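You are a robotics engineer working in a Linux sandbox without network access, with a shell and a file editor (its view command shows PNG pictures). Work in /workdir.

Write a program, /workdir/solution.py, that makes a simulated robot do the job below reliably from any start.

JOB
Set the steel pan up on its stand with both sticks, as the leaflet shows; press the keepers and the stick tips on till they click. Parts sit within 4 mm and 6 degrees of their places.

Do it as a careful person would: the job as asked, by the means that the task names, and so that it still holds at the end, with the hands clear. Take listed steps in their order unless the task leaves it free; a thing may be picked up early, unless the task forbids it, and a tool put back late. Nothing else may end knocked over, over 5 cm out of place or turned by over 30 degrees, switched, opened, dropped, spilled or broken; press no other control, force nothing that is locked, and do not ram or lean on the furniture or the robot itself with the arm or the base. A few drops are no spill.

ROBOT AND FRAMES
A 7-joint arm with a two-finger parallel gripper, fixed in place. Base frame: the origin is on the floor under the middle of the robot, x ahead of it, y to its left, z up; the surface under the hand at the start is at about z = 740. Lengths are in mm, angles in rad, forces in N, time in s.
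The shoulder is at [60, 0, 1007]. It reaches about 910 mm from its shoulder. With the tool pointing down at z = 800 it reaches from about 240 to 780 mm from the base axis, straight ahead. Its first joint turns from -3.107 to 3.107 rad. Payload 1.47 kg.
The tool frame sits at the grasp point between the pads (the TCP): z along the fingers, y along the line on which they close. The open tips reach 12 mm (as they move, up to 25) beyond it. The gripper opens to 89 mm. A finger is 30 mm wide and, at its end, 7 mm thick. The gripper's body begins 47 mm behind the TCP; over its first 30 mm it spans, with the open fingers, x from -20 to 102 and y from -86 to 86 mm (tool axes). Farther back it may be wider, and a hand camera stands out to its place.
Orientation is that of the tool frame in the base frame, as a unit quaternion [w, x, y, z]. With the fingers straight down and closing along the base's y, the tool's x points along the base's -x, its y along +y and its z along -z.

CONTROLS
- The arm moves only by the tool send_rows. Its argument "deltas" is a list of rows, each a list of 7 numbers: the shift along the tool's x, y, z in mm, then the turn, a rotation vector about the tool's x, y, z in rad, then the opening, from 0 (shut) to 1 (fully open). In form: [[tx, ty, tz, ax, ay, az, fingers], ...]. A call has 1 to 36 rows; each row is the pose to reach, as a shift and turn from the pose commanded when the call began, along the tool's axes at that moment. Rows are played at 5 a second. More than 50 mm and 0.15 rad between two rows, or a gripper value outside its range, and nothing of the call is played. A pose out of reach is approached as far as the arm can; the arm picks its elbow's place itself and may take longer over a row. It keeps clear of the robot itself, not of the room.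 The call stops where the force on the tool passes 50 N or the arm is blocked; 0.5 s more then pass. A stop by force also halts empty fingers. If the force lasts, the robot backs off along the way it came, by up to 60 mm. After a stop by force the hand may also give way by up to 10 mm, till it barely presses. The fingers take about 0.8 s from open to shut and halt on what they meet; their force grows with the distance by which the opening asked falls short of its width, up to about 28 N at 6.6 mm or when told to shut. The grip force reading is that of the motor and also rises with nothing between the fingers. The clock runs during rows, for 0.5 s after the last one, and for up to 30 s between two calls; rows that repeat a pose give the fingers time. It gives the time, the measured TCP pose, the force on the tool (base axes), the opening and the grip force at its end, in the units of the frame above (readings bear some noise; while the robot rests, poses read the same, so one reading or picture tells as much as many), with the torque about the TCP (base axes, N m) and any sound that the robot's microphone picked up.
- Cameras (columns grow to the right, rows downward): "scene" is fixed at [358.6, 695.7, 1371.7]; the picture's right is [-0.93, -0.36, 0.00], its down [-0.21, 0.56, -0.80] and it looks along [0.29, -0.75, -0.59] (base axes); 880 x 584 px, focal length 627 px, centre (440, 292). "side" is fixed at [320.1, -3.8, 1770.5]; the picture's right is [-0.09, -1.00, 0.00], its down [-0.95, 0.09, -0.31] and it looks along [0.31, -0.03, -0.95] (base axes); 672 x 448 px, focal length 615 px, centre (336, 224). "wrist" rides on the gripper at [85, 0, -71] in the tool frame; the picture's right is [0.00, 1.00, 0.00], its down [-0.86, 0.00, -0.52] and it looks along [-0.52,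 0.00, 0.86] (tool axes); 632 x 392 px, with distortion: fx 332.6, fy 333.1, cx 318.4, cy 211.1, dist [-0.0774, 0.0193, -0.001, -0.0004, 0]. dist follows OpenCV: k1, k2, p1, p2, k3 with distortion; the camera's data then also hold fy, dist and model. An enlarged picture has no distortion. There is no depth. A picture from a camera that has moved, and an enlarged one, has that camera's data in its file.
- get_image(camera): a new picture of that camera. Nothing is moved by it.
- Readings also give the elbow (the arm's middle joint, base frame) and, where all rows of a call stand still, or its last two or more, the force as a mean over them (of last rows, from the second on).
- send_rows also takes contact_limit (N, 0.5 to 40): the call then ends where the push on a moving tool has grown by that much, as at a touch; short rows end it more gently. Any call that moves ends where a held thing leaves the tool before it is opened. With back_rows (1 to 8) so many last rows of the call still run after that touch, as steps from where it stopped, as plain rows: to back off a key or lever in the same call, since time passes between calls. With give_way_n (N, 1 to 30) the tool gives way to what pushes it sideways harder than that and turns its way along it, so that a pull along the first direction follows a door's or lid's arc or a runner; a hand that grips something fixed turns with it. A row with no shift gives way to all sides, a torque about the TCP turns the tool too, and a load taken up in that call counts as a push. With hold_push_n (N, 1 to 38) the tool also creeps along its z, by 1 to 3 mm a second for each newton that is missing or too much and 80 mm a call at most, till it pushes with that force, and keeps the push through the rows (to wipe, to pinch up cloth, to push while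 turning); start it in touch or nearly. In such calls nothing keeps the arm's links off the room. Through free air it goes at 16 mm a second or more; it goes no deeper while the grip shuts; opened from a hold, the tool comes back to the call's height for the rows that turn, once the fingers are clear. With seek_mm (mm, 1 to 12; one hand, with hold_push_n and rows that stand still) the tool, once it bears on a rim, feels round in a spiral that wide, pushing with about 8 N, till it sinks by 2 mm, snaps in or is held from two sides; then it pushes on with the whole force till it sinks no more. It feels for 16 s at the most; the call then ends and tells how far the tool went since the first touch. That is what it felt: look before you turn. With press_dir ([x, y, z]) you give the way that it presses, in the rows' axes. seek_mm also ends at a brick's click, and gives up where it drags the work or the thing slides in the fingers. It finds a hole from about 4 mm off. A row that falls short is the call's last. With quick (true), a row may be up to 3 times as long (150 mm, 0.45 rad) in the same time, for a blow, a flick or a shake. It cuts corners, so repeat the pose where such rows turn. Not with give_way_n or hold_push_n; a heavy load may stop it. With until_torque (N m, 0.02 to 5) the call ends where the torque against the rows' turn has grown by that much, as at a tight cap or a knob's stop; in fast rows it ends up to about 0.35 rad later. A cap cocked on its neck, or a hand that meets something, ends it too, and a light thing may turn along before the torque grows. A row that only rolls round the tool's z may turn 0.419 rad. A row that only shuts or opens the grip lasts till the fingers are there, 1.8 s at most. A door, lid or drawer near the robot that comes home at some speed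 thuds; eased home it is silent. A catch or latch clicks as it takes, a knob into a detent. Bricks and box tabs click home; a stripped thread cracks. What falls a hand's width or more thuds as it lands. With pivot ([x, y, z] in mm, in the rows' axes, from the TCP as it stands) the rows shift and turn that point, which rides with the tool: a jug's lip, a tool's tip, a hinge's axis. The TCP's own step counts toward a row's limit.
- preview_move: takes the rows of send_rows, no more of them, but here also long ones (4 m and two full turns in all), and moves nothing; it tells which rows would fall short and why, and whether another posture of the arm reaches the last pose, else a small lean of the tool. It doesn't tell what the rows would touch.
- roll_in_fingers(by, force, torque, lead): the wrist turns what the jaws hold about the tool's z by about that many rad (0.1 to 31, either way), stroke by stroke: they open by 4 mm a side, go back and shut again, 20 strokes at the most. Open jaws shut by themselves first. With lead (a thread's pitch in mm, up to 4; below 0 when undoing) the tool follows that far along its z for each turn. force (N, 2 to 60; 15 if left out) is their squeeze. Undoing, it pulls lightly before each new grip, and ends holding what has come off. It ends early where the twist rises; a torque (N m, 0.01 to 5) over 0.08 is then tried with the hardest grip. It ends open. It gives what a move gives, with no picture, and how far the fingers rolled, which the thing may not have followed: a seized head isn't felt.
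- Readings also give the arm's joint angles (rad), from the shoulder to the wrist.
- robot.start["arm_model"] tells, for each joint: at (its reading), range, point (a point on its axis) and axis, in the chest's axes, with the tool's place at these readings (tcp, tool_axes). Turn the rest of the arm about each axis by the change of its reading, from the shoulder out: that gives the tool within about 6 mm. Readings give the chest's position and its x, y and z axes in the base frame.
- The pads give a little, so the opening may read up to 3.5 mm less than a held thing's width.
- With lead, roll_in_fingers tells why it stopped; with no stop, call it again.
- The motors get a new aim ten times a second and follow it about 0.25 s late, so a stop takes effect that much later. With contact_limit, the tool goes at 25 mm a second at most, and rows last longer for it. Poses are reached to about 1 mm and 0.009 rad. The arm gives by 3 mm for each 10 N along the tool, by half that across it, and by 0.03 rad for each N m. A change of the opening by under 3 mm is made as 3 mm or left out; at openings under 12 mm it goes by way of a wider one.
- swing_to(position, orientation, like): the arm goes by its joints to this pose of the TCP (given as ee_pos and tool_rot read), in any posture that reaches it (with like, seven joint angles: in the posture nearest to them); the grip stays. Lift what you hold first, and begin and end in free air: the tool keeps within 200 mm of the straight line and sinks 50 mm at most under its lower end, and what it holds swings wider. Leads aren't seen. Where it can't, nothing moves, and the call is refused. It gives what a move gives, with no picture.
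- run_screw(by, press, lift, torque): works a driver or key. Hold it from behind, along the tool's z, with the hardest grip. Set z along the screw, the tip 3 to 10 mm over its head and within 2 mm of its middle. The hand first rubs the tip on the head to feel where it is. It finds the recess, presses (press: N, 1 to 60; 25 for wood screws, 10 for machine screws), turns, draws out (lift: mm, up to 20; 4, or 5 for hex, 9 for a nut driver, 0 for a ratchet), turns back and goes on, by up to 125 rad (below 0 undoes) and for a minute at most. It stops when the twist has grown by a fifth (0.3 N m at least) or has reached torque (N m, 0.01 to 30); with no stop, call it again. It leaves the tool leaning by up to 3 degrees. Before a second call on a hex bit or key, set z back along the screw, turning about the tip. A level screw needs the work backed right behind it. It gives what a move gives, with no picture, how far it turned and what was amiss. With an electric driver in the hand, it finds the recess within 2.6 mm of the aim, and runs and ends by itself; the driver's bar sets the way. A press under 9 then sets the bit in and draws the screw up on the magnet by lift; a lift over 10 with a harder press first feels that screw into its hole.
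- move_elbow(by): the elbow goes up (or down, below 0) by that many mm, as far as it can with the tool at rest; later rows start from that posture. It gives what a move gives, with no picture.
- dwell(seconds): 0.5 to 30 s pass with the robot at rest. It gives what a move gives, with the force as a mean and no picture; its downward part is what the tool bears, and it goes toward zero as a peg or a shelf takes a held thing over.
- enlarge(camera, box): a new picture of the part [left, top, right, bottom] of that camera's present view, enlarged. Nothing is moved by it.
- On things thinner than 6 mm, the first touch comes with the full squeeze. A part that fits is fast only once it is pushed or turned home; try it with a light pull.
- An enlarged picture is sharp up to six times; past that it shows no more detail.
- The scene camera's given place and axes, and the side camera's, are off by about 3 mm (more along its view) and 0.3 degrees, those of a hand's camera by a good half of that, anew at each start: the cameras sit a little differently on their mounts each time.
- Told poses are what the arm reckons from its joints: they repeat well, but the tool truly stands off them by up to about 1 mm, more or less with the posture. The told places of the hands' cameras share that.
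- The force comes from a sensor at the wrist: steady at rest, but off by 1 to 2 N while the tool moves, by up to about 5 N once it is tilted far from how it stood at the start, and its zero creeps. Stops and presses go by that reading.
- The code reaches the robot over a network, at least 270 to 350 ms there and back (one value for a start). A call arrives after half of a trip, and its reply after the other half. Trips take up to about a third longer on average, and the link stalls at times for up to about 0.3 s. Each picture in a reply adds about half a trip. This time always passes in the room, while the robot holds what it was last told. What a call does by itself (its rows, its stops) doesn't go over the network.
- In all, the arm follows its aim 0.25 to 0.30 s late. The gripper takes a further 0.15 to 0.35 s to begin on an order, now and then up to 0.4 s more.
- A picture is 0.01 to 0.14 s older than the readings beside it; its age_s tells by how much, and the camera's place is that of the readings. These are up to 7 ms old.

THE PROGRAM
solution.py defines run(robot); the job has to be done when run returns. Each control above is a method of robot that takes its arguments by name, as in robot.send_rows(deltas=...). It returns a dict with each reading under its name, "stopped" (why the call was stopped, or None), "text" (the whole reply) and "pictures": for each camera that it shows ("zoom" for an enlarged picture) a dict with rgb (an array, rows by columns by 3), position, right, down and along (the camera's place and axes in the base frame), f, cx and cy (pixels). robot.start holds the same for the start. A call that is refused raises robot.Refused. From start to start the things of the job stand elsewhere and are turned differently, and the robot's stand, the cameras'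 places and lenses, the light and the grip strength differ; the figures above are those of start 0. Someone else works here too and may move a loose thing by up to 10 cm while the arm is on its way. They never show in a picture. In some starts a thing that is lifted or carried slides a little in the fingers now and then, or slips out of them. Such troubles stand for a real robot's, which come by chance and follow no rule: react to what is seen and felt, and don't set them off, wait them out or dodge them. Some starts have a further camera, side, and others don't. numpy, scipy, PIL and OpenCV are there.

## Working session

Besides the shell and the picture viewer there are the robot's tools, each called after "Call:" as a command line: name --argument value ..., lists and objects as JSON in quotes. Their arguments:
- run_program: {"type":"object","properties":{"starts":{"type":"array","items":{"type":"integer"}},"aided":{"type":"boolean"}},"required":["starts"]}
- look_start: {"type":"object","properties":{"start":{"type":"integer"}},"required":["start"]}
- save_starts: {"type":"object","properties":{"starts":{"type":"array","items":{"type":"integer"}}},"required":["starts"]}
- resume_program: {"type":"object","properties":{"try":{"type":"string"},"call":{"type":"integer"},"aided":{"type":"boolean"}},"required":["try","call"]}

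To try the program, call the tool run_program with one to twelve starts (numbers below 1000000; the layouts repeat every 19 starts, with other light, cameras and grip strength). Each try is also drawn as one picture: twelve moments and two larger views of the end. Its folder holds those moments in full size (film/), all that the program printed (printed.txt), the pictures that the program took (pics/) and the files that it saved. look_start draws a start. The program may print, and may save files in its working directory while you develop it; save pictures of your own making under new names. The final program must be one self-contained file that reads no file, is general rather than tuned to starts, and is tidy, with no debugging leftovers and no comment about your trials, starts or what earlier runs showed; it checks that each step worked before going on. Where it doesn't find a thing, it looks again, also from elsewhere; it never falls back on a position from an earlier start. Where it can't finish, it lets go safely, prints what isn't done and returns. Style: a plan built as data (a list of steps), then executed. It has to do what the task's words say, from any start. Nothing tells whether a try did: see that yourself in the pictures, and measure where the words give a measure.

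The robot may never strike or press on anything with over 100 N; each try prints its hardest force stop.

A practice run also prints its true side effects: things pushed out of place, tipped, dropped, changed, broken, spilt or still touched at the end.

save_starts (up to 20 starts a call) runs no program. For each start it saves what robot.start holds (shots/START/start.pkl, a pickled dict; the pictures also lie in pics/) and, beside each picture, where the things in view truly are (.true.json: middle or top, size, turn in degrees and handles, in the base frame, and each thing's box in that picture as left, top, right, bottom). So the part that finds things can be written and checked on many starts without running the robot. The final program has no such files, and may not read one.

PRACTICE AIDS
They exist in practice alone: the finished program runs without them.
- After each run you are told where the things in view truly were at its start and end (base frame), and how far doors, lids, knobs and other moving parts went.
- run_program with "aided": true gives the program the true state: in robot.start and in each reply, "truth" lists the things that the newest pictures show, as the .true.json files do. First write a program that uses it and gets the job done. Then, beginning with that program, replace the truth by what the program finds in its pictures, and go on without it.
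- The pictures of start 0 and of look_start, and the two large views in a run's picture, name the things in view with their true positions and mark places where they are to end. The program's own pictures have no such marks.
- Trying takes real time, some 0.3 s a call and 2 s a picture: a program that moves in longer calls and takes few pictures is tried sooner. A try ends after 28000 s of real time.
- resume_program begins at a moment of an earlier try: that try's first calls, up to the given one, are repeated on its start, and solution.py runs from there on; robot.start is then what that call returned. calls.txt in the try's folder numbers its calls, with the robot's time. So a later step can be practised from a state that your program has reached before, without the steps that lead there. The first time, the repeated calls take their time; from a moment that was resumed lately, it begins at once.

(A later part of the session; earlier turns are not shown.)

```bash
cd /workdir && cat src/00*.py src/10_geom.py src/20_fit.py src/30_parts.py 2>/dev/null
```

```text
from dataclasses import dataclass
from functools import cached_property
from itertools import product

import cv2
import numpy as np
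from scipy import ndimage
from scipy.spatial.transform import Rotation

DEG = np.pi / 180
UP = np.array([0.0, 0.0, 1.0])
inv = np.linalg.inv


# ---------------------------------------------------------------- poses (4 x 4, mm)

def shift(x=0.0, y=0.0, z=0.0):
    T = np.eye(4)
    T[:3, 3] = x, y, z
    return T


def turn(x=0.0, y=0.0, z=0.0):
    T = np.eye(4)
    T[:3, :3] = Rotation.from_rotvec([x, y, z]).as_matrix()
    return T


def twist(v):
    """The pose given by a shift and a rotation vector."""
    return shift(*v[:3]) @ turn(*v[3:6])


def untwist(T):
    return np.r_[T[:3, 3], Rotation.from_matrix(T[:3, :3]).as_rotvec()]


def apply(T, points):
    return np.asarray(points, float) @ T[:3, :3].T + T[:3, 3]


def unit(vector):
    return vector / max(np.linalg.norm(vector), 1e-9)


def heading(T):
    return np.arctan2(T[1, 0], T[0, 0])


def wrap(angle, period=2 * np.pi):
    return (angle + period / 2) % period - period / 2


def hand(head=0.0, tilt=0.0):
    """Fingers down, the camera towards the heading, then tilted to point that way."""
    return turn(z=head) @ turn(y=-tilt) @ turn(x=np.pi)


# ---------------------------------------------------------------- shapes

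class Solid:
    """A body swept through rings (half x, half y, z), square or round, as a mesh."""

    def __init__(self, rings, sides=4, at=np.eye(4), corner=0.0):
        if corner:
            a = (np.arange(4)[:, None] + np.linspace(0.01, 0.99, 5)).ravel() * np.pi / 2
            arc, radius = np.c_[np.cos(a), np.sin(a)], corner / np.array(rings[1][:2])
            unit, sides = np.sign(arc) * (1 - radius) + arc * radius, len(a)
        elif sides == 4:
            unit = np.array([[1, 1], [-1, 1], [-1, -1], [1, -1]], float)
        else:
            a = np.arange(sides) * 2 * np.pi / sides
            unit = np.c_[np.cos(a), np.sin(a)]
        rings = np.array(rings, float)
        local = np.concatenate([np.c_[unit * r[:2], np.full(sides, r[2])] for r in rings])
        self.points = apply(at, local)
        self.at = at
        self.low, self.high = local.min(0), local.max(0)
        i = np.arange((len(rings) - 1) * sides)
        nxt = i - i % sides + (i + 1) % sides
        self.quads = np.c_[i, nxt, nxt + sides, i + sides]
        closed = np.allclose(rings[0], rings[-1])
        first = 0 if closed else sides
        self.edges = np.r_[np.c_[i, nxt, i, (i - sides) % len(i)][first:], np.c_[nxt, nxt + sides, i, nxt]]


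def block(hx, hy, z0, z1, bevel=0.0, sides=4, at=np.eye(4), corner=0.0):
    top = [(hx, hy, z1 - bevel), (hx - bevel, hy - bevel, z1)] if bevel else [(hx, hy, z1)]
    return Solid([(0, 0, z0), (hx, hy, z0), *top, (0, 0, z1)], sides, at, corner)


def sleeve(outer, inner, z0, z1, mouth, sides=4, at=np.eye(4)):
    """A wall round a hole whose upper rim is bevelled by mouth."""
    flare = (inner[0] + mouth, inner[1] + mouth)
    return Solid([(*outer, z0), (*outer, z1), (*flare, z1), (*inner, z1 - mouth), (*inner, z0), (*outer, z0)],
                 sides, at)


class Shape:
    """Some solids taken as one rigid thing."""

    def __init__(self, *solids):
        self.solids = solids
        v0 = np.cumsum([0] + [len(s.points) for s in solids])
        f0 = np.cumsum([0] + [len(s.quads) for s in solids])
        self.points = P = np.concatenate([s.points for s in solids])
        self.quads = Q = np.concatenate([s.quads + v for s, v in zip(solids, v0)])
        edges = np.concatenate([s.edges + [v, v, f, f] for s, v, f in zip(solids, v0, f0)])
        normals = np.cross(P[Q[:, 2]] - P[Q[:, 0]], P[Q[:, 3]] - P[Q[:, 1]])
        self.normals = normals / np.linalg.norm(normals, axis=1, keepdims=True)
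        self.edges = edges
        self.crease = np.sum(self.normals[edges[:, 2]] * self.normals[edges[:, 3]], 1) < np.cos(32 * DEG)
        self.triangles = np.r_[Q[:, :3], Q[:, [0, 2, 3]]]
        self.middle, self.size = (P.min(0) + P.max(0)) / 2, np.ptp(P, axis=0).max()

    @cached_property
    def skin(self):
        """Points all over the surface, and the same points a little inside it."""
        spacing = np.clip(self.size / 12, 3, 7)
        points, normals = [], []
        for (a, b, c, d), normal in zip(self.points[self.quads], self.normals):
            counts = [int(max(np.linalg.norm(p), np.linalg.norm(q)) / spacing) + 2
                      for p, q in ((b - a, c - d), (d - a, c - b))]
            u, v = [g.reshape(-1, 1) for g in np.meshgrid(*[np.linspace(0, 1, n) for n in counts])]
            points.append((a + (b - a) * u) * (1 - v) + (d + (c - d) * u) * v)
            normals.append(np.tile(normal, (len(u), 1)))
        points, normals = np.concatenate(points), np.concatenate(normals)
        keep = np.unique(np.floor(points / spacing * 1.3), axis=0, return_index=True)[1]
        return points[keep], points[keep] - 1.5 * normals[keep]

    def hides(self, T, points):
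        """Which of the points lie behind this shape; T and the points are in a camera's frame."""
        A, B, C = apply(T, self.points)[self.triangles].transpose(1, 0, 2)
        duals = np.stack([np.cross(B, C), np.cross(C, A), np.cross(A, B)])
        volume = np.sum(A * duals[0], 1)
        facing = volume < -1e-3
        weights = (duals[:, facing] / volume[facing, None]) @ points.T
        nearer = weights.sum(0) > 1 + 0.6 / np.linalg.norm(points, axis=1)
        return ((weights.min(0) >= 0) & nearer).any(0)


# ---------------------------------------------------------------- pictures

TINTS = {"table": (0.0, 0.0), "grey": (0.32, 0.02), "wood": (0.57, -0.36), "yellow": (0.57, -1.0),
         "green": (-0.33, -0.3), "orange": (0.95, -0.68), "red": (1.25, -0.05), "blue": (-0.4, 0.45)}
COLOURS = [*TINTS, "black", "unseen"]


def codes(colours):
    return [COLOURS.index(colour) for colour in colours]


class View:
    """A picture with its camera's pose and lens."""

    def __init__(self, picture):
        self.rgb = np.asarray(picture["rgb"], np.float32)
        self.size = np.array(self.rgb.shape[1::-1])
        self.pose = shift(*picture["position"])
        axes = np.c_[picture["right"], picture["down"], picture["along"]]
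        self.pose[:3, :3] = Rotation.from_matrix(axes).as_matrix()
        self.focal = np.array([picture["f"], picture.get("fy", picture["f"])], float)
        self.centre = np.array([picture["cx"], picture["cy"]], float) - 0.5
        self.dist = np.array(picture.get("dist", np.zeros(5)), float)
        self.covers = []

    def pixels(self, points):
        """Where points given in the camera's frame show."""
        x, y = np.clip(points[:, :2] / np.maximum(points[:, 2:], 1.0), -3, 3).T
        k1, k2, p1, p2, k3 = self.dist
        r = x * x + y * y
        gain = 1 + r * (k1 + r * (k2 + r * k3))
        bent = np.c_[x * gain + 2 * p1 * x * y + p2 * (r + 2 * x * x), y * gain + 2 * p2 * x * y + p1 * (r + 2 * y * y)]
        return bent * self.focal + self.centre

    def project(self, points):
        return self.pixels(apply(inv(self.pose), np.atleast_2d(points)))

    def on_plane(self, pixels, z):
        """The points at height z that show at these pixels."""
        flat = (np.atleast_2d(pixels) - self.centre) / self.focal
        flat = cv2.undistortPoints(flat[:, None].astype(float), np.eye(3), self.dist)[:, 0]
        rays = np.c_[flat, np.ones(len(flat))] @ self.pose[:3, :3].T
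        return self.pose[:3, 3] + rays * ((z - self.pose[2, 3]) / np.minimum(rays[:, 2:], -1e-3))

    def inside(self, pixels, margin=0):
        return ((pixels >= margin) & (pixels <= self.size - 1 - margin)).all(1)

    @cached_property
    def labels(self):
        """The colour of each pixel, judged against the table's so that the light doesn't matter."""
        light = np.log(cv2.blur(self.rgb, (3, 3)) + 6)
        tint = np.dstack([light[..., 0] - light[..., 1], light[..., 2] - light[..., 1], light.max(2)])
        teal = (tint[..., 0] < -0.14) & (tint[..., 1] > -0.28)
        tint -= np.median(tint[teal], 0) if teal.any() else 0
        labels = np.argmin([np.hypot(tint[..., 0] - a, tint[..., 1] - b) for a, b in TINTS.values()], 0)
        labels[(labels == COLOURS.index("grey")) & (tint[..., 2] < -0.35)] = COLOURS.index("black")
        for shape, T in self.covers:
            labels[self.mask(shape, T, 3)] = COLOURS.index("unseen")
        return labels

    def mask(self, shape, T, grow):
        """The pixels that a shape covers; T is its pose in the camera's frame."""
        mask = np.zeros(self.rgb.shape[:2], np.uint8)
        for quad in self.pixels(apply(T, shape.points))[shape.quads]:
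            cv2.fillConvexPoly(mask, np.rint(quad).astype(np.int32), 1)
        return cv2.dilate(mask, np.ones((2 * grow + 1,) * 2, np.uint8)) > 0

    def labels_at(self, points, labels=None):
        pixels = np.rint(self.project(points)).astype(int)
        seen = self.inside(pixels)
        found = np.full(len(pixels), COLOURS.index("unseen"))
        found[seen] = (self.labels if labels is None else labels)[pixels[seen, 1], pixels[seen, 0]]
        return found


# ---------------------------------------------------------------- fitting shapes to the edges in pictures

class Trace:
    """The visible edges of a shape in one view, cut into pieces, and the picture's edges across each piece."""

    def __init__(self, view, shape, T, reach, others=()):
        self.view = view
        points = apply(T, shape.points)
        front = np.sum((shape.normals @ T[:3, :3].T) * points[shape.quads[:, 0]], 1) < 0
        a, b = front[shape.edges[:, 2]], front[shape.edges[:, 3]]
        drawn = (a != b) | (a & shape.crease)
        ends, outline = shape.edges[drawn, :2], (a != b)[drawn]
        pixels = view.pixels(points)
        length = np.linalg.norm(pixels[ends[:, 1]] - pixels[ends[:, 0]], axis=1)
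        count = np.where(length > 1.5, np.clip(np.ceil(length / 12), 1, 80), 0).astype(int)
        edge = np.repeat(np.arange(len(ends)), count)
        share = (np.arange(len(edge)) - np.repeat(np.cumsum(count) - count, count) + 0.5) / count[edge]
        start, run = points[ends[edge, 0]], points[ends[edge, 1]] - points[ends[edge, 0]]
        middle = start + run * share[:, None]
        at = view.pixels(middle)
        seen = view.inside(at, 4) & (middle[:, 2] > 20)
        for cover, place in [(shape, T), *view.covers, *others]:
            seen[seen] = ~cover.hides(place, middle[seen])
        edge, middle, self.at = edge[seen], middle[seen], at[seen]
        along = view.pixels(middle + run[seen] * 0.5 / count[edge, None]) - self.at
        half = np.linalg.norm(along, axis=1)
        self.across = np.c_[along[:, 1], -along[:, 0]] / np.maximum(half, 1e-6)[:, None]
        self.weight = np.minimum(half / 6, 1)
        self.outline = outline[edge]
        self.points = apply(inv(T), middle)
        self.ends, self.share = ends[edge], share[seen]
        self.scale = view.focal[0] / middle[:, 2]
        self.span = int(np.clip(reach * np.median(self.scale), 4, 60)) + 3 if len(edge) else 4
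        self.steps = np.arange(-self.span, self.span + 1.0)
        self.peaks = np.zeros((len(edge), len(self.steps)))
        self.places = self.peaks + self.steps
        if len(edge):
            self.scan(along)

    def scan(self, along):
        """Find how strong the picture's edges are across each piece, and where they lie to a part of a pixel."""
        grid = self.at[:, None] + self.steps[:, None] * self.across[:, None]
        lines = [(grid + along[:, None] * t).astype(np.float32) for t in np.linspace(-0.8, 0.8, 7)]
        colour = np.mean([cv2.remap(self.view.rgb, line, None, cv2.INTER_LINEAR, borderMode=cv2.BORDER_REPLICATE)
                          for line in lines], 0)
        slope = ndimage.gaussian_filter1d(np.sqrt(colour + 8), 0.8, axis=1, order=1, mode="nearest")
        slope = np.linalg.norm(slope, axis=2)
        before, after = np.roll(slope, 1, 1), np.roll(slope, -1, 1)
        peak = (slope > before) & (slope >= after)
        peak[:, [0, -1]] = False
        self.places += peak * 0.5 * (before - after) / np.minimum(before - 2 * slope + after, -1e-9)
        self.peaks = peak * slope ** 2 / (slope ** 2 + 0.25 ** 2)

    def offsets(self, T):
        return np.sum((self.view.pixels(apply(T, self.points)) - self.at) * self.across, 1)


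def solve(traces, slopes, x, sigma, search):
    """The change of the parameters x that lays the traces best on the pictures' edges."""
    span = max(t.span for t in traces)

    def stack(name):
        return np.concatenate([np.pad(getattr(t, name), [(0, 0), (span - t.span,) * 2]) for t in traces])

    peaks, places = stack("peaks"), stack("places")
    weight = np.concatenate([t.weight for t in traces])
    scale = np.concatenate([t.scale for t in traces])
    J = slopes * sigma
    rows = np.arange(len(J))[:, None]
    fine = np.maximum(0.7, 0.2 * scale)[:, None]

    def pull(step, width):
        miss = places - (J @ step)[:, None]
        belief = peaks * np.exp(-0.5 * (miss / width) ** 2)
        total = belief.sum(1)
        return (belief * places).sum(1) / (total + 1e-9), belief.max(1), total / (total + 0.15)

    def refine(step, widths):
        for width in widths:
            target, _, trust = pull(step, fine * width)
            w = weight * trust / (2 * fine[:, 0] * width) ** 2
            step = np.linalg.solve((J.T * w) @ J + np.eye(len(x)), (J.T * w) @ target - x / sigma)
        return step

    def merit(step):
        return weight @ pull(step, fine * 1.3)[1] - 0.5 * np.sum((step + x / sigma) ** 2)

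    steps = [refine(np.zeros(len(x)), (2, 1.4, 1, 1))]
    if search:
        blur = max(1.0, span / 12)
        table = ndimage.gaussian_filter1d(ndimage.maximum_filter1d(peaks, int(2 * blur) | 1, axis=1), blur, axis=1)
        table[:, [0, -1]] = 0
        draws = np.random.default_rng(0).normal(size=(len(x), 3000)) * np.linspace(0.2, 1.2, 3000)
        score = weight @ table[rows, np.clip(np.rint(J @ draws).astype(int) + span, 0, 2 * span)]
        steps += [refine(draws[:, k], (4, 3, 2, 1.4, 1, 1)) for k in np.argsort(-score)[:6]]
    step = max(steps, key=merit)
    return step * sigma, pull(step, fine * 2)[1]


def align(items, place, sigma, reach, rounds=3):
    """Fit parameters of spread sigma; place(x) gives the pose of each (view, shape, others) in its camera's frame.

    Returns the parameters, the share of the outlines that the pictures bear out, and the length of all the edges
    that they bear out less that of the others."""
    sigma = np.asarray(sigma, float)
    x = np.zeros(len(sigma))
    for k in range(rounds):
        traces = [Trace(view, shape, T, reach if k == 0 else reach / 3, others)
                  for (view, shape, others), T in zip(items, place(x))]
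        outline = np.concatenate([t.weight * t.outline for t in traces])
        if outline.sum() < 2:
            return x, 0.0, 0.0
        slopes = np.array([np.concatenate([t.offsets(T) for t, T in zip(traces, place(x + d))]) / d.sum()
                           for d in np.diag(sigma * 0.02)]).T
        step, support = solve(traces, slopes, x, sigma, k == 0)
        x = x + step
    merit = np.concatenate([t.weight for t in traces]) @ np.where(support > 0.3, 1, -1)
    return x, outline @ (support > 0.3) / max(outline.sum(), 6), merit


# ---------------------------------------------------------------- the parts (origin: middle of the underside)

def rod(radius, z0, z1, bevel=0.0, at=np.eye(4)):
    return block(radius, radius, z0, z1, bevel, 20, at)


SOCKETS = [shift(112, 0, 20), shift(-112, 0, 20)]
HOLDERS = [shift(148, -38, 20), shift(-148, -38, 20)]
HALVES = [turn(), turn(z=np.pi)]
UPRIGHT, ON_FACE, ON_EDGE, UPSIDE_DOWN = turn(), turn(y=np.pi / 2), turn(x=np.pi / 2), turn(x=np.pi)
POST_HEIGHT, STICK_HEIGHT, PIN_HEIGHT, SLOT_FLOOR = 166.0, 135.0, 86.0, 140.0

PLINTH = Shape(block(164.85, 57.7, 0, 19.2),
               *[sleeve((14, 19), (8.35, 13.35), 0, 32, 1.5, at=T) for T in SOCKETS],
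               *[sleeve((10.4, 10.4), (5.4, 5.4), 0, 30, 1.6, 20, T) for T in HOLDERS])
RACK = Shape(block(110, 32, 0, 12))
POST = Shape(Solid([(0, 0, 0), (6.8, 11.8, 0), (8, 13, 1.2), (8, 13, SLOT_FLOOR), (0, 0, SLOT_FLOOR)]),
             *[Solid([(0, 0, SLOT_FLOOR), (8, 4.25, SLOT_FLOOR), (8, 4.25, 163.5), (6.7, 1.9, POST_HEIGHT),
                      (0, 0, POST_HEIGHT)], at=shift(y=y)) for y in (-8.75, 8.75)])
BRACE = Shape(block(96, 11.9, 0, 11.6), *[sleeve((16, 20), (8.8, 13.75), 0, 12, 1.5, at=T @ shift(112)) for T in HALVES])
DRUM = Solid([(0, 0, 0), (90, 90, 0), (90, 90, 54.7), (90.9, 90.9, 55), (90.9, 90.9, 56), (89, 89, 58.3), (0, 0, 43)], 48)
PIN = [(0, 0, 92.7), (3.5, 3.5, 92.7), (3.5, 3.5, 123), (5.2, 5.2, 123), (6.7, 6.7, 124.5), (6.7, 6.7, 127), (0, 0, 127)]
PAN = Shape(DRUM, *[block(1.2, 12, 56, 102, at=T @ shift(91.5)) for T in HALVES],
            *[Solid(PIN, 12, T @ shift(z=PIN_HEIGHT) @ turn(y=np.pi / 2)) for T in HALVES])
KEEPER = Shape(Solid([(0, 0, 11.5), (8.3, 13.3, 11.5), (8.3, 13.3, 0), (11.4, 16.4, 0), (11.4, 16.4, 16.8), (0, 0, 16.8)]))
STICK = Shape(Solid([(0, 0, 0), (3.8, 3.8, 0), (5, 5, 1.2), (5, 5, 133.8), (3.8, 3.8, STICK_HEIGHT),
                     (0, 0, STICK_HEIGHT)], 20))
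TIP = Shape(Solid([(0, 0, 16.3), (5.2, 5.2, 16.3), (5.2, 5.2, 0), (9.5, 9.5, 0), (9.5, 9.5, 17.3), (7.1, 7.1, 19.7),
                   (0, 0, 21)], 20))


def tip_depth(opening):
    """How far the fingers reach beyond the TCP."""
    return np.sqrt(55 ** 2 - (opening / 2 - 9) ** 2) - 29.85


def fingers(opening):
    solids = []
    for half in HALVES:
        at = half @ shift(0, opening / 2, tip_depth(opening)) @ turn(x=-np.pi / 2)
        solids += [block(14.7, 18.7, 0, 2, at=at @ shift(y=19.2), corner=2.75),
                   block(16, 19.5, 2, 7, at=at @ shift(y=19.5), corner=2.8),
                   block(7.5, 20, 7, 14, at=at @ shift(y=30.6))]
    return Shape(*solids)


def knuckles(opening):
    return [block(14, opening / 2 + 23, -24, tip_depth(opening) - 38), block(14, min(86, opening / 2 + 48), -55, -24)]


HAND_BODY = [block(25, 54, -77, -47), block(38, 55, -150, -77), block(45, 45, -290, -150),
             block(12, 22, -125, -77, at=shift(-50)), block(34, 20, -104, -62, at=shift(74))]


@dataclass(eq=False)
class Grip:
    pose: np.ndarray             # of the tool, in the thing's frame
    width: float                 # between the pads
    cost: float = 0.0


def side_grips(head, width, half, slants):
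    """Grips for a thing that is not upright. It has a face half from its axis, towards head, which it may lie on.

    A slant is the fingers' angle from the thing's downward axis, and the height on it that they reach to."""
    grips = []
    for angle, end in slants:
        for camera in HALVES:
            tool = hand(0, angle * DEG) @ camera
            x, _, z = apply(tool, fingers(width).points).T
            reach = z.min() if angle < 90 else z.max() if angle > 90 else 0
            pose = turn(z=head) @ shift(half - 1.2 - x.max() if angle < 180 else 0, 0, end - reach) @ tool
            grips.append(Grip(pose, width, 150 + (abs(end - 75) / 4 if angle == 90 else 0)))
    return grips


@dataclass(eq=False)
class Kind:
    """A sort of thing: its looks, and the ways to hold it."""
    name: str
    shape: Shape
    colours: tuple
    turns: list                  # turns about its upright that leave it the same
    grips: list = ()
    rests: list = (UPRIGHT,)     # the ways it can lie on a level top
    mark: tuple = ()             # points and their colours, which tell how it is turned
    soft: bool = False

    def resting(self, rest):
        """The pose in which it lies that way on the plane z = 0, its middle over the origin."""
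        T = rest @ shift(*-self.shape.middle)
        return shift(z=-apply(T, self.shape.points)[:, 2].min()) @ T


ALL_ROUND = [turn(z=a * DEG) for a in range(0, 360, 15)]
METAL = ("grey", "black", "wood", "red")
LONG_SLANTS = [(35, 118), (45, 118), (55, 118), (90, 80), (90, 45), (90, 115)]
KEEPER_SLANTS = [(35, 1.2), (55, 1.2), (90, 8.4), (125, 15.6), (145, 15.6), (180, 14)]

PLINTH_KIND = Kind("plinth", PLINTH, ("black",), HALVES,
                   mark=(np.concatenate([s.points[20:60] for s in PLINTH.solids[3:]]), ("wood", "yellow", "orange")))
RACK_KIND = Kind("rack", RACK, ("wood", "yellow", "blue"), HALVES)
POST_KIND = Kind("fork post", POST, ("yellow",), HALVES,
                 [*[Grip(shift(z=148) @ hand(np.pi / 2, a * DEG) @ shift(z=-6), 16, 0.6 * a) for a in range(0, 50, 7)],
                  *side_grips(0, 26, 8, LONG_SLANTS), *side_grips(np.pi / 2, 16, 13, LONG_SLANTS)],
                 [ON_FACE, ON_EDGE])
BRACE_KIND = Kind("brace", BRACE, ("green",), HALVES,
                  [Grip(shift(x, 0, z) @ hand(0, a * DEG), 24, cost) for a, z, x, cost in
                   ((27, 30.5, 25, 0), (27, 30.5, -15, 60), (10, 28.5, 0, 80), (10, 28.5, 45, 90), (10, 28.5, -45, 90))])
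PAN_KIND = Kind("pan", PAN, METAL, HALVES,
                [Grip(shift(x, 21.4, 92.5) @ hand(-np.pi / 2), 2.4, cost) for x, cost in ((-91.5, 0), (91.5, 60))],
                mark=(np.array([[x * side, 0, PIN_HEIGHT] for x in range(98, 127, 2) for side in (1, -1)]), METAL))
KEEPER_KIND = Kind("keeper", KEEPER, ("black",), HALVES,
                   [Grip(shift(z=27.5) @ hand(), 33), Grip(shift(z=27.5) @ hand(np.pi / 2), 23, 80),
                    *side_grips(0, 33, 11.4, KEEPER_SLANTS), *side_grips(np.pi / 2, 23, 16.4, KEEPER_SLANTS)],
                   [UPRIGHT, ON_FACE, ON_EDGE, UPSIDE_DOWN])
STICK_KIND = Kind("stick", STICK, ("wood", "blue"), ALL_ROUND,
                  [*[Grip(shift(z=119) @ hand(0, a * DEG) @ shift(z=-6), 10, 0.5 * a) for a in (0, 8, 16, 24)],
                   *side_grips(0, 10, 5, [(35, 95), (45, 95), (55, 95), (90, 68), (90, 35), (90, 100)])],
                  [ON_FACE], (np.array([[0, 0, z] for z in range(15, 45, 3)]), ("blue",)))
TIP_KIND = Kind("stick tip", TIP, ("orange",), ALL_ROUND,
                [Grip(shift(z=28) @ hand(), 19),
                 *side_grips(0, 19, 9.5, [(35, -8), (55, -11), (90, 9), (125, 24), (145, 22), (180, 18)])],
                [UPRIGHT, ON_FACE, UPSIDE_DOWN], soft=True)


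@dataclass(eq=False)
class Thing:
    kind: Kind
    pose: np.ndarray
    seat: np.ndarray = None      # its place on the plinth, once it is mounted
    racked: bool = False

    @property
    def middle(self):
        return apply(self.pose, self.kind.shape.middle)
```

```bash
cd /workdir && cat src/40_arm.py src/50_scene.py src/55_strays.py
```

```text
# ---------------------------------------------------------------- the arm

class Trouble(Exception):
    """A step did not go as planned."""


FULL_OPENING = 89.0
SHOULDER = np.array([60.0, 0.0, 1007.0])
POSTURE = [0, 0, 0, 1.7, 0, 1.4, 0]


def between(A, B, share):
    step = untwist(inv(A) @ B)
    return A @ twist(step * share)


def divide(poses, step, angle=0.13):
    """Poses along the straight lines through these, at most a step apart; the first one is left out."""
    out = []
    for A, B in zip(poses, poses[1:]):
        move = untwist(inv(A) @ B)
        count = int(np.ceil(max(np.linalg.norm(move[:3]) / step, np.linalg.norm(move[3:]) / angle, 1)))
        out += [A @ twist(move * k / count) for k in range(1, count + 1)]
    return out


class Arm:
    """The robot's controls in terms of poses in the base frame, and its newest readings."""

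    def __init__(self, robot):
        self.robot = robot
        self.clicked = False
        self.note(robot.start)
        self.aim = self.pose         # the pose last commanded
        self.opening = self.width    # the opening last commanded

    def note(self, reply):
        w, x, y, z = reply["tool_rot"]
        self.pose = shift(*reply["ee_pos"]) @ turn(*Rotation.from_quat([x, y, z, w]).as_rotvec())
        self.width = reply["gripper_width"]
        self.force = np.array(reply["contact_force"], float)
        self.joints = np.array(reply["joint angles"], float)
        self.clicked |= any(line.startswith("heard") and ("snap" in line or "click" in line)
                            for line in reply["text"].splitlines())

    def play(self, poses, **options):
        """Go through the poses, a row each; returns why the arm stopped early, if it did."""
        for first in range(0, len(poses), 36):
            batch = poses[first:first + 36]
            rows = [[*untwist(inv(self.aim) @ T).tolist(), self.opening / FULL_OPENING] for T in batch]
            reply = self.robot.send_rows(deltas=rows, **options)
            self.note(reply)
            if reply["stopped"] or "out of reach" in reply["text"]:
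                self.aim = self.pose
                return reply["stopped"] or "the pose is out of reach"
            pressing = self.force[2] > 2
            self.aim = batch[-1] if pressing else between(batch[-1], self.pose, 0.3)
        return None

    def move(self, *poses, step=40.0, **options):
        return self.play(divide([self.aim, *poses], step), **options)

    def grip(self, opening):
        self.opening = opening
        if self.play([self.aim] * 2):
            self.play([self.aim] * 2)

    def swing(self, T):
        x, y, z, w = Rotation.from_matrix(T[:3, :3]).as_quat()
        try:
            self.note(self.robot.swing_to(position=T[:3, 3].tolist(), orientation=[w, x, y, z], like=POSTURE))
        except self.robot.Refused as refusal:
            print(f"The arm keeps its posture: {refusal}")
        self.aim = self.pose


# ---------------------------------------------------------------- knowing where things are

CELL = 2.5
GRID = np.stack(np.meshgrid(np.arange(250, 950, CELL), np.arange(-620, 620, CELL), indexing="ij"), -1)
RACK_SEATS = {POST_KIND: (-90, -30), STICK_KIND: (35, 90)}
COUNTS = {PAN_KIND: 1, BRACE_KIND: 1, POST_KIND: 2, STICK_KIND: 2, KEEPER_KIND: 2, TIP_KIND: 2}
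LYING_FLAT = (3, 3, 0.5, 0.002, 0.002, 0.04)
STANDING_LOOSE = (1.2, 1.2, 0.5, 0.012, 0.012, 0.03)


def colour_share(views, points, colours):
    """The share of the points in sight that show one of the colours."""
    found = np.concatenate([view.labels_at(points) for view in views])
    return np.isin(found, codes(colours)).sum() / ((found != COLOURS.index("unseen")).sum() + 2)


def top_view(views, labels, z, colours):
    """How surely each cell of the grid, taken at height z, shows one of the colours."""
    points = np.c_[GRID.reshape(-1, 2), np.full(GRID.size // 2, z)]
    votes, total = 0.0, 1e-3
    for view, image in zip(views, labels):
        found = view.labels_at(points, image)
        rays = points - view.pose[:3, 3]
        weight = (rays[:, 2] ** 2 / np.sum(rays ** 2, 1)) ** 4 * (found != COLOURS.index("unseen"))
        votes = votes + weight * np.array([np.isin(found, codes(c)) for c in colours])
        total = total + weight
    return (votes / total).reshape(-1, *GRID.shape[:2]).astype(np.float32)


def likely_poses(kind, views, labels, table):
    """Upright poses on the table, best first, at which the outline of a kind of thing fits its colour."""
    like, bare = top_view(views, labels, table + 0.8 * kind.shape.solids[0].high[2], [kind.colours, ["table"]])
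    radius = np.linalg.norm(kind.shape.points[:, :2], axis=1).max()
    yaws = np.zeros(1) if kind in (PAN_KIND, TIP_KIND) else np.arange(0, np.pi, 6 / radius)
    half, scores = int(radius / CELL) + 7, []
    for yaw in yaws:
        inside = np.zeros((2 * half + 1,) * 2, np.uint8)
        for quad in apply(turn(z=yaw), kind.shape.points)[kind.shape.quads][..., 1::-1]:
            cv2.fillConvexPoly(inside, np.rint((quad / CELL + half) * 16).astype(np.int32), 1, shift=4)
        ring = cv2.dilate(inside, np.ones((11, 11), np.uint8)) - cv2.dilate(inside, np.ones((5, 5), np.uint8))
        scores.append(cv2.filter2D(like - bare, -1, inside / inside.sum())
                      + cv2.filter2D(bare, -1, ring / ring.sum()) - 1)
    score, best = np.max(scores, 0), np.argmax(scores, 0)
    for _ in range(4):
        cell = np.unravel_index(score.argmax(), score.shape)
        if score[cell] < 0.15:
            return
        yield shift(*GRID[cell], table) @ turn(z=yaws[best[cell]])
        score[np.linalg.norm(GRID - GRID[cell], axis=2) < max(15, 0.3 * radius)] = -1


class Scene:
    """The wrist camera, and the things that it has found."""

    def __init__(self, arm):
        self.arm = arm
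        self.error = np.eye(4)       # of the camera's told pose on the hand
        self.mount = None            # its true pose there
        self.things = []
        self.plinth = None
        self.table = 740.0
        self.clutter = np.zeros((0, 3))
        self.ground = np.zeros(GRID.shape[:2], bool)     # the cells that are known to be table
        self.free = np.zeros(GRID.shape[:2])             # how far each cell is from all that is not

    def look(self):
        view = View(self.arm.robot.get_image(camera="wrist")["pictures"]["wrist"])
        view.tool, view.opening = self.arm.pose, self.arm.width
        view.mount = self.mount = self.error @ inv(view.tool) @ view.pose
        view.pose = view.tool @ view.mount
        view.covers = [(Shape(*fingers(view.opening).solids, knuckles(view.opening)[0]), inv(view.mount))]
        return view

    def calibrate(self, views):
        """Find how the camera truly sits on the hand, from the fingers in its pictures."""
        def error(x):
            return views[0].mount @ twist(x) @ inv(views[0].mount)

        for view in views:
            view.covers = []
        x, support, _ = align([(view, fingers(view.opening), ()) for view in views],
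                              lambda x: [inv(error(x) @ view.mount) for view in views], [1, 1, 2, .002, .002, .002], 4)
        if support > 0.5:
            self.error = error(x) @ self.error

    def fit(self, thing, views, spread, reach, frame=None):
        """Fit a thing to the views; returns its new pose and, as align does, how well they bear it out.

        spread is how far it may have shifted and turned, in the given frame or else in its own."""
        frame = thing.pose if frame is None else frame
        local = inv(frame) @ thing.pose
        items = [(view, thing.kind.shape, [(other.kind.shape, inv(view.pose) @ other.pose)
                                           for other in self.things if other is not thing]) for view in views]
        x, support, merit = align(items, lambda x: [inv(view.pose) @ frame @ twist(x) @ local for view in views],
                                   spread, reach)
        pose = frame @ twist(x) @ local
        if len(thing.kind.turns) > 2:
            pose = pose @ turn(z=-heading(inv(thing.pose) @ pose))
        return pose, support, merit

    def shows(self, thing, views):
        """The share of a thing's visible surface that has its colour in the views."""
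        found = []
        for view in views:
            points = apply(thing.pose, thing.kind.shape.skin[1])
            points = points[::1 + len(points) // 300]
            for other in self.things:
                if other is not thing:
                    points = points[~other.kind.shape.hides(inv(view.pose) @ other.pose, apply(inv(view.pose), points))]
            found.append(view.labels_at(points))
        found = np.concatenate(found)
        return np.isin(found, codes(thing.kind.colours)).sum() / ((found != COLOURS.index("unseen")).sum() + 2)

    def locate(self, thing, views, spread, reach, frame=None):
        """Bring a thing's pose up to date if the views show it near there, and tell whether they do."""
        before = thing.pose
        thing.pose, support, _ = self.fit(thing, views, spread, reach, frame)
        if support < 0.55 or self.shows(thing, views) < max(0.2, 1.05 - support):
            thing.pose = before
            return False
        if thing is self.plinth:
            thing.pose = shift(*thing.pose[:2, 3], self.table) @ turn(z=heading(thing.pose))
            for part in self.mounted():
                part.pose = thing.pose @ inv(before) @ part.pose
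        return True

    def seated(self, part, seat):
        """The pose at a seat on the plinth that is turned most like the part."""
        home = self.plinth.pose @ seat
        return home @ min(part.kind.turns, key=lambda T: abs(heading(inv(part.pose) @ home @ T)))

    def mounted(self):
        return [t for t in self.things if t.seat is not None]

    def loose(self, kind):
        return [t for t in self.things if t.seat is None and t.kind is kind]

    def missing(self, kind):
        return sum(t.kind is kind for t in self.things) < COUNTS.get(kind, 1)

    def unexplained(self, views, wholly=True):
        """The views' colour labels with the known things blanked, wholly or but for what may lie on their bodies."""
        images = [view.labels.copy() for view in views]
        for view, image in zip(views, images):
            for thing in self.things:
                for number, solid in enumerate(thing.kind.shape.solids):
                    mask = view.mask(solid, inv(view.pose) @ thing.pose, 2)
                    if not wholly and number == 0:
                        mask &= np.isin(image, codes(thing.kind.colours))
                    image[mask] = COLOURS.index("unseen")
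        return images

    def search(self, kind, views):
        """Add the missing things of a kind that stand upright on the table."""
        for pose in likely_poses(kind, views, self.unexplained(views), self.table) if self.missing(kind) else ():
            thing = Thing(kind, pose)
            if kind.mark:
                points, colours = kind.mark
                turns = [turn(z=a * DEG) for a in range(0, 180, 2)] if kind is PAN_KIND else HALVES
                thing.pose = max((pose @ T for T in turns), key=lambda T: colour_share(views, apply(T, points), colours))
            big = kind in (PLINTH_KIND, PAN_KIND)
            spread = (4, 4, 3 if big else 0.7, 0.002, 0.002, 0.04 if kind.shape.size > 100 else 0.2)
            if self.missing(kind) and self.locate(thing, views, spread, 9):
                self.things.append(thing)

    def search_rack(self, rack, views):
        """Add the posts and sticks that stand in the rack, whichever way round it is."""
        options = []
        for half in HALVES:
            found = [Thing(kind, rack.pose @ half @ shift(x, 0, 12), racked=True)
                     for kind, seats in RACK_SEATS.items() for x in seats]
            options.append([t for t in found if self.locate(t, views, STANDING_LOOSE, 4)])
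        for thing in max(options, key=len):
            if self.missing(thing.kind):
                self.things.append(thing)

    def map_clutter(self, views):
        """Take whatever is neither table nor a known thing for a steep heap to keep away from."""
        images = [view.labels.copy() for view in views]
        for image, blanked in zip(images, self.unexplained(views)):
            image[image != blanked] = COLOURS.index("table")
        bare, other = top_view(views, images, self.table, [["table"], COLOURS[1:-1]])
        self.ground = ndimage.binary_fill_holes(self.ground | (bare > 0.05))
        self.free = CELL * ndimage.distance_transform_edt(bare > 0.05)
        height = 1.5 * CELL * ndimage.distance_transform_edt(bare < 0.05)
        keep = (height > 10) & (height < 260) & ndimage.maximum_filter(other > 0.95, 41)
        keep[np.arange(len(keep)) % 4 > 0] = keep[:, np.arange(keep.shape[1]) % 4 > 0] = False
        self.clutter = np.c_[GRID[keep], self.table + height[keep]]

    def find_plinth(self, views):
        """Find the plinth, with what is mounted on it, where it was or else anywhere."""
        if self.plinth and self.locate(self.plinth, views, LYING_FLAT, 8):
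            return True
        parts, others = self.mounted(), [t for t in self.things if t.seat is None and t is not self.plinth]
        self.things = []
        self.search(PLINTH_KIND, views)
        found = bool(self.things)
        if found:
            self.plinth = self.things[0]
            self.table = self.plinth.pose[2, 3] if abs(self.plinth.pose[2, 3] - self.table) > 4 else self.table
            for part in parts:
                part.pose = self.plinth.pose @ part.seat
        self.things = [self.plinth, *parts, *others] if self.plinth else []
        return found

    def survey(self, views):
        """Keep the things that are still where they were; at first, find them as they are laid out."""
        self.things = [t for t in self.things if not t.racked]
        for thing in [t for t in self.things if t.seat is None and t is not self.plinth]:
            if not self.locate(thing, views, (1, 1, 0.3, 0.002, 0.002, 0.01), 4, shift(*thing.middle)):
                self.things.remove(thing)
        self.search(RACK_KIND, views)
        for rack in self.loose(RACK_KIND):
            self.search_rack(rack, views)
        if not self.ground.any():
            for kind in (PAN_KIND, BRACE_KIND, KEEPER_KIND, TIP_KIND):
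                self.search(kind, views)
        self.map_clutter(views)

    def obstacles(self, *skip):
        points = [apply(t.pose, t.kind.shape.skin[0]) for t in self.things if t not in skip]
        return np.concatenate([self.clutter, *points])


# ---------------------------------------------------------------- things that have fallen or been moved

def patches(scene, kind, views):
    """The middles of the patches in space that show a kind's colours and belong to nothing known, biggest first."""
    cells, heights = GRID[::2, ::2], scene.table + np.arange(6, 150, 8)
    points = np.stack(np.broadcast_arrays(cells[..., :1], cells[..., 1:], heights), -1)
    found = np.array([view.labels_at(points.reshape(-1, 3), image)
                      for view, image in zip(views, scene.unexplained(views, False))]).reshape(-1, *points.shape[:3])
    hits = np.isin(found, codes(kind.colours)).sum(0)
    misses = (found != COLOURS.index("unseen")).sum(0) - hits
    weight = np.where(hits > 1, hits >= 3 * misses, 0.3 * (hits > misses) * (heights == heights[0]))
    weight *= scene.ground[::2, ::2, None]
    groups, count = ndimage.label(weight > 0, np.ones((3, 3, 3)))
    sizes = ndimage.sum(weight, groups, np.arange(1, count + 1))
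    usual = len(kind.shape.skin[0]) * np.clip(kind.shape.size / 12, 3, 7) ** 2 / 80
    for group in np.argsort(-np.minimum(sizes, usual ** 2 / sizes))[:3]:
        if sizes[group] > usual / 25:
            yield np.average(points[groups == group + 1], 0, weight[groups == group + 1])


def outline_fits(scene, kind, centre, views):
    """Some poses near a point, best first, in which a kind of thing stays within its colours in all the views."""
    rng, maps = np.random.default_rng(0), []
    for image in scene.unexplained(views, False):
        own, unseen = [ndimage.distance_transform_edt(~np.isin(image, codes(c))) for c in (kind.colours, ["unseen"])]
        maps.append(np.minimum(own, unseen + 4))
    inner = [Shape(solid).skin[1] for solid in kind.shape.solids]
    sample = np.concatenate([rng.choice(points, 20 if number else 50) for number, points in enumerate(inner)])
    sample -= kind.shape.middle
    rests = {id(rest): rest for rest in (UPRIGHT, *kind.rests)}.values()
    starts = np.array([shift(*centre) @ turn(z=a * DEG) @ rest for rest in rests for a in range(0, 360, 30)])

    def misfit(poses):
        points = np.einsum("nij,kj->nki", poses[:, :3, :3], sample) + poses[:, None, :3, 3]
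        cost = np.maximum(scene.table - points[..., 2], 0).max(1)
        cost += 60 / kind.shape.size * (1 - np.sum(poses[:, 2, :3] * starts[:, 2, :3], 1)) * 20
        for view, distance in zip(views, maps):
            pixels = np.clip(np.rint(view.project(points.reshape(-1, 3))), 0, view.size - 1).astype(int)
            scale = np.linalg.norm(centre - view.pose[:3, 3]) / view.focal[0]
            off = np.where(view.inside(pixels, 1), distance[pixels[:, 1], pixels[:, 0]], 4) * scale
            cost += np.sqrt(1 + off).reshape(len(poses), -1).mean(1) * 6 / len(views)
        return cost

    poses, costs = starts.copy(), misfit(starts)
    for size in np.geomspace(1, 0.04, 400):
        step = rng.normal(size=6) * (rng.random(6) < 0.5) * ([5 + kind.shape.size / 15] * 3 + [0.25] * 3)
        tried = poses @ twist(step * size)
        new = misfit(tried)
        poses[new < costs], costs = tried[new < costs], np.minimum(new, costs)
    kept = []
    for pose in poses[np.argsort(costs)]:
        if all(np.trace((inv(other) @ pose @ T)[:3, :3]) < 2.3 for other in kept for T in kind.turns):
            kept.append(pose)
    return [pose @ shift(*-kind.shape.middle) for pose in kept[:8]]


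def settled(thing, table):
    """A thing's pose with a face exactly level, and exactly on the table, if it is nearly so."""
    pose, middle = thing.pose, thing.middle
    if len(thing.kind.turns) > 2:
        pose = pose @ turn(z=np.arctan2(-pose[2, 1], -pose[2, 0]))
    face = pose[:3, :3] @ unit(np.rint(pose[2, :3]))
    if np.linalg.norm(np.cross(face, UP)) * thing.kind.shape.size < 4:
        pose = shift(*middle) @ turn(*np.cross(face, UP)) @ shift(*-middle) @ pose
    height = apply(pose, thing.kind.shape.points)[:, 2].min() - table
    return shift(z=-height) @ pose if height < 2.5 else pose


def identify(scene, kind, centre, views):
    """The thing near a point, in whatever way it lies, or None if the views don't bear one out."""
    options = []
    for pose in outline_fits(scene, kind, centre, views):
        thing = Thing(kind, pose)
        for spread in (3, 1.5):
            angle = spread * min(0.06, 2 / kind.shape.size)
            thing.pose, support, merit = scene.fit(thing, views, [spread] * 3 + [angle] * 3, 3 * spread, shift(*thing.middle))
        if kind.mark:
            merit *= 1 + colour_share(views, apply(thing.pose, kind.mark[0]), kind.mark[1])
        if support > 0.6 and scene.shows(thing, views) > 0.5:
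            options.append((merit, thing))
    if not options:
        return None
    thing = max(options, key=lambda option: option[0])[1]
    thing.pose = settled(thing, scene.table)
    return thing
```

```bash
cd /workdir && cat src/60_paths.py src/65_moves.py
```

```text
# ---------------------------------------------------------------- keeping clear and within reach

def wrist_of(T):
    """Where the forearm ends for this pose of the tool."""
    axis = T[:3, 2]
    point = T[:3, 3] - 247 * axis
    out = point - SHOULDER - (point - SHOULDER) @ axis * axis
    return point - 76 * out / np.linalg.norm(out)


def wrist_joints(T):
    """About how the wrist's joints stand with the elbow up: the forearm's twist, the bend and the hand's roll."""
    axis, wrist = T[:3, 2], wrist_of(T) - SHOULDER
    for _ in range(2):
        length, outward = np.linalg.norm(wrist), unit(wrist * [1, 1, 0])
        pitch = np.arcsin(wrist[2] / length) - np.arccos(min(1, (length ** 2 + 34700) / (702 * length))) - 0.223
        forearm = np.cos(pitch) * outward + np.sin(pitch) * UP
        out = unit(forearm - forearm @ axis * axis)
        wrist = T[:3, 3] - 247 * axis - 76 * out - SHOULDER
    under = np.sin(pitch) * outward - np.cos(pitch) * UP
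    return (np.arccos(np.clip(unit(axis - forearm @ axis * forearm) @ under, -1, 1)),
            np.arccos(np.clip(forearm @ axis, -1, 1)), np.arccos(np.clip(out @ T[:3, 0], -1, 1)))


def cramp(T):
    """How much a pose strains the wrist's joints; from 1 on it is too much."""
    forearm, bend, roll = wrist_joints(T)
    return max(0, (forearm - 1.4) / 0.6, (0.25 - bend) / 0.25, (roll - 2.4) / 0.4) + roll / 50


def overreach(T):
    return max(0.0, np.linalg.norm(wrist_of(T) - SHOULDER) - 643)


def bearing(T):
    return np.arctan2(*(wrist_of(T) - SHOULDER)[1::-1])


def pulled_in(T, by):
    return shift(-by * np.cos(bearing(T)), -by * np.sin(bearing(T))) @ T


def unwound(A, B):
    """Poses from A to B along which the hand rolls the way that its last joint can."""
    head, goal = [bearing(T) + wrap(np.arctan2(T[0, 1], -T[1, 1]) - bearing(T)) for T in (A, B)]
    first, last = turn(z=-head) @ shift(*-A[:3, 3]) @ A, turn(z=-goal) @ shift(*-B[:3, 3]) @ B
    return [shift(*(A[:3, 3] + (B[:3, 3] - A[:3, 3]) * s)) @ turn(z=head + (goal - head) * s) @ between(first, last, s)
            for s in np.linspace(0, 1, 2 + int(abs(goal - head)))[1:]]


class Room:
    """Tells how clear of the things around it the hand is, with a load (shape, pose in the tool) if it has one."""

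    def __init__(self, points, table, opening, load=None):
        self.points, self.table = points, table
        boxes = [(s.at, s) for s in (*fingers(opening).solids, *knuckles(opening), *HAND_BODY)]
        boxes += [(load[1] @ s.at, s) for s in load[0].solids] if load else []
        self.frames = np.array([inv(T @ shift(*(s.low + s.high) / 2)) for T, s in boxes])
        self.halves = np.array([(s.high - s.low) / 2 for _, s in boxes])
        self.tips = fingers(opening).points
        self.bulk = np.concatenate([s.points for s in (*knuckles(opening), *HAND_BODY)]
                                   + ([apply(load[1], load[0].points)] if load else []))
        corners = np.concatenate([apply(T @ inv(s.at), s.points) for T, s in boxes])
        self.low, self.high = corners.min(0) - 30, corners.max(0) + 30

    def gap(self, T):
        """The least distance to anything, up to 30 mm; below 0 where they would meet."""
        local = apply(inv(T), self.points)
        local = local[((local > self.low) & (local < self.high)).all(1)]
        beyond = np.abs(self.frames[:, :3, :3] @ local.T + self.frames[:, :3, 3:]) - self.halves[..., None]
        gaps = np.linalg.norm(np.maximum(beyond, 0), axis=1) + np.minimum(beyond.max(1), 0)
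        wrist = wrist_of(T)
        forearm = SHOULDER + 120 * UP - wrist
        high = self.points[self.points[:, 2] > wrist[2] - 130] - wrist
        along = np.clip(high @ forearm / (forearm @ forearm), 0, 1)
        return min(gaps.min(initial=30), np.linalg.norm(high - along[:, None] * forearm, axis=1).min(initial=82) - 52,
                   apply(T, self.bulk)[:, 2].min() - self.table)

    def strain(self, T):
        """How bad a pose is to work in; infinite if it can't be used."""
        if T[2, 2] > -0.45 or abs(T[2, 1]) > 0.65 or apply(T, self.tips)[:, 2].min() < self.table - 1.5:
            return np.inf
        over, joints = overreach(T), cramp(T)
        gap = self.gap(T) if over < 6 and joints < 1 else -np.inf
        if gap < -1.5:
            return np.inf
        return 0.2 * max(0, 14 - gap) ** 2 + 100 * (gap < 0.5) + 25 * over + 100 * joints + 100 * abs(T[2, 1])

    def route(self, A, B, toll=0.0):
        """The shortest way from A to B that keeps clear; toll is the cost of a mm of height."""
        ways, top = [], max(A[2, 3], B[2, 3])
        for height in [-np.inf, *(top + np.array([0, 20, 45, 70, 100, 135, 175, 220]))]:
            for pulls in ((0, 0), (70, 0), (0, 70), (140, 0), (0, 140), (140, 140), (210, 0), (210, 70)):
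                over = [shift(z=max(0, height - T[2, 3])) @ pulled_in(T, by) for T, by in zip((A, B), pulls)]
                way = [A, over[0], *unwound(*over), B]
                length = np.linalg.norm(np.diff([T[:3, 3] for T in way], axis=0), axis=1).sum()
                ways.append((length + toll * max(0, height - top), way))
        ends = [(T[:3, 3], self.gap(T) - 1.5, overreach(T) + 1) for T in (A, B)]
        best, chosen = 2500.0, None
        for cost, way in sorted(ways, key=lambda w: w[0]):
            for T in divide(way, 18, 0.15):
                if cost >= best:
                    break
                wanted = min(25, *[gap + 0.15 * np.linalg.norm(T[:3, 3] - at) for at, gap, _ in ends])
                gap = self.gap(T)
                cost += 0.3 * max(0, wanted - gap) ** 2 + 2500 * (gap < min(wanted, 3))
                cost += 100 * max(0, overreach(T) - max(over for _, _, over in ends)) + 300 * max(0, cramp(T) - 1)
            if cost < best:
                best, chosen = cost, way
        if chosen is None:
            raise Trouble("there is no clear way")
        return [T for before, T in zip(chosen, chosen[1:]) if not np.allclose(before, T)] or [B]


# ---------------------------------------------------------------- choosing how to take a part

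LIFT, HOVER = 38.0, 10.0


@dataclass(eq=False)
class Move:
    """The next move of a part: to its seat, or else to a rest from which it can be taken better."""
    cost: float
    part: Thing
    grip: Grip
    opening: float               # of the fingers on their way to it
    start_turn: np.ndarray       # the part's own turns that suit the grip at the two ends
    end_turn: np.ndarray
    rest: np.ndarray = None


class Planner:
    """Finds the move that leaves the hand most room; a failed grip is the less likely to be chosen again."""

    def __init__(self, scene):
        self.scene = scene
        self.tried = []

    def strains(self, kind, poses, slack, rise, skip):
        """For a part at each pose and each grip: the least strain over the part's turns, and the turn that gives it."""
        points = self.scene.obstacles(*skip)
        rooms = {width: Room(points, self.scene.table, width + slack) for width in {grip.width for grip in kind.grips}}
        table = np.full((len(poses), len(kind.grips), len(kind.turns)), np.inf)
        for p, g, t in np.ndindex(table.shape):
            tool, room = poses[p] @ kind.turns[t] @ kind.grips[g].pose, rooms[kind.grips[g].width]
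            table[p, g, t] = room.strain(tool)
            if np.isfinite(table[p, g, t]):
                table[p, g, t] += room.strain(shift(z=rise) @ tool) + max(0, 5 - room.gap(tool @ shift(z=-30))) ** 2
        return table.min(2), table.argmin(2)

    def free_spots(self, part):
        """Up to three places on the bare table with room for a part, apart from each other."""
        scene, radius = self.scene, part.kind.shape.size / 2
        cells = GRID[::8, ::8].reshape(-1, 2)
        points = scene.obstacles(part)[::5, :2]
        room = np.minimum([np.linalg.norm(points - cell, axis=1).min() for cell in cells], scene.free[::8, ::8].ravel())
        cost = np.abs(np.linalg.norm(cells, axis=1) - 520) / 4 - np.minimum(room - radius, 90)
        cost += np.linalg.norm(cells - part.middle[:2], axis=1) / 20 + np.where(room < radius + 20, np.inf, 0)
        while np.isfinite(cost.min()):
            spot = cells[cost.argmin()]
            yield shift(*spot, scene.table + 1)
            cost[np.linalg.norm(cells - spot, axis=1) < 130] = np.inf

    def takes(self, part):
        """For each grip: what it costs to take the part by it, the part's turn for that, and the opening."""
        kind, options = part.kind, []
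        for slack, cost in ((18, 0), (9, 30)):
            strains, turns = self.strains(kind, [part.pose], slack, LIFT, [part])
            options.append([(strain + cost + grip.cost + 60 * self.tried[:-1].count(grip), kind.turns[turn_index], grip.width + slack)
                            for strain, turn_index, grip in zip(strains[0], turns[0], kind.grips)])
        return [min(both, key=lambda option: option[0]) for both in zip(*options)]

    def next_move(self, part, home, depth, skip):
        """The best move for a part that is to end at home; skip are things that the hand may come close to there."""
        kind, takes = part.kind, self.takes(part)
        here = np.array([take[0] for take in takes])
        (there,), (end_turns,) = self.strains(kind, [home], 8, depth + HOVER, [part, *skip])
        g = np.argmin(here + there)
        if here[g] + there[g] < 520:
            return Move(here[g] + there[g], part, kind.grips[g], takes[g][2], takes[g][1], kind.turns[end_turns[g]])
        rests = [spot @ turn(z=a * DEG) @ kind.resting(rest) for spot, _ in zip(self.free_spots(part), range(3))
                 for rest in kind.rests for a in range(0, 360, 30 if abs(rest[2, 2]) < 0.5 or len(kind.turns) < 3 else 360)]
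        if rests:
            costs, turns = self.strains(kind, rests, 18, LIFT, [part])
            taking = costs + [grip.cost for grip in kind.grips]
            onward = (taking + there).min(1)
            onward = np.minimum(onward, (taking + (costs + onward[:, None]).min(0)).min(1) + 200)
            total = here + costs + onward[:, None] + 200
            r, h = np.unravel_index(total.argmin(), total.shape)
            if total[r, h] < here[g] + there[g]:
                return Move(total[r, h], part, kind.grips[h], takes[h][2], takes[h][1], kind.turns[turns[r, h]], rests[r])
        return Move(here[g] + there[g], part, kind.grips[g], takes[g][2], takes[g][1], kind.turns[end_turns[g]])
```

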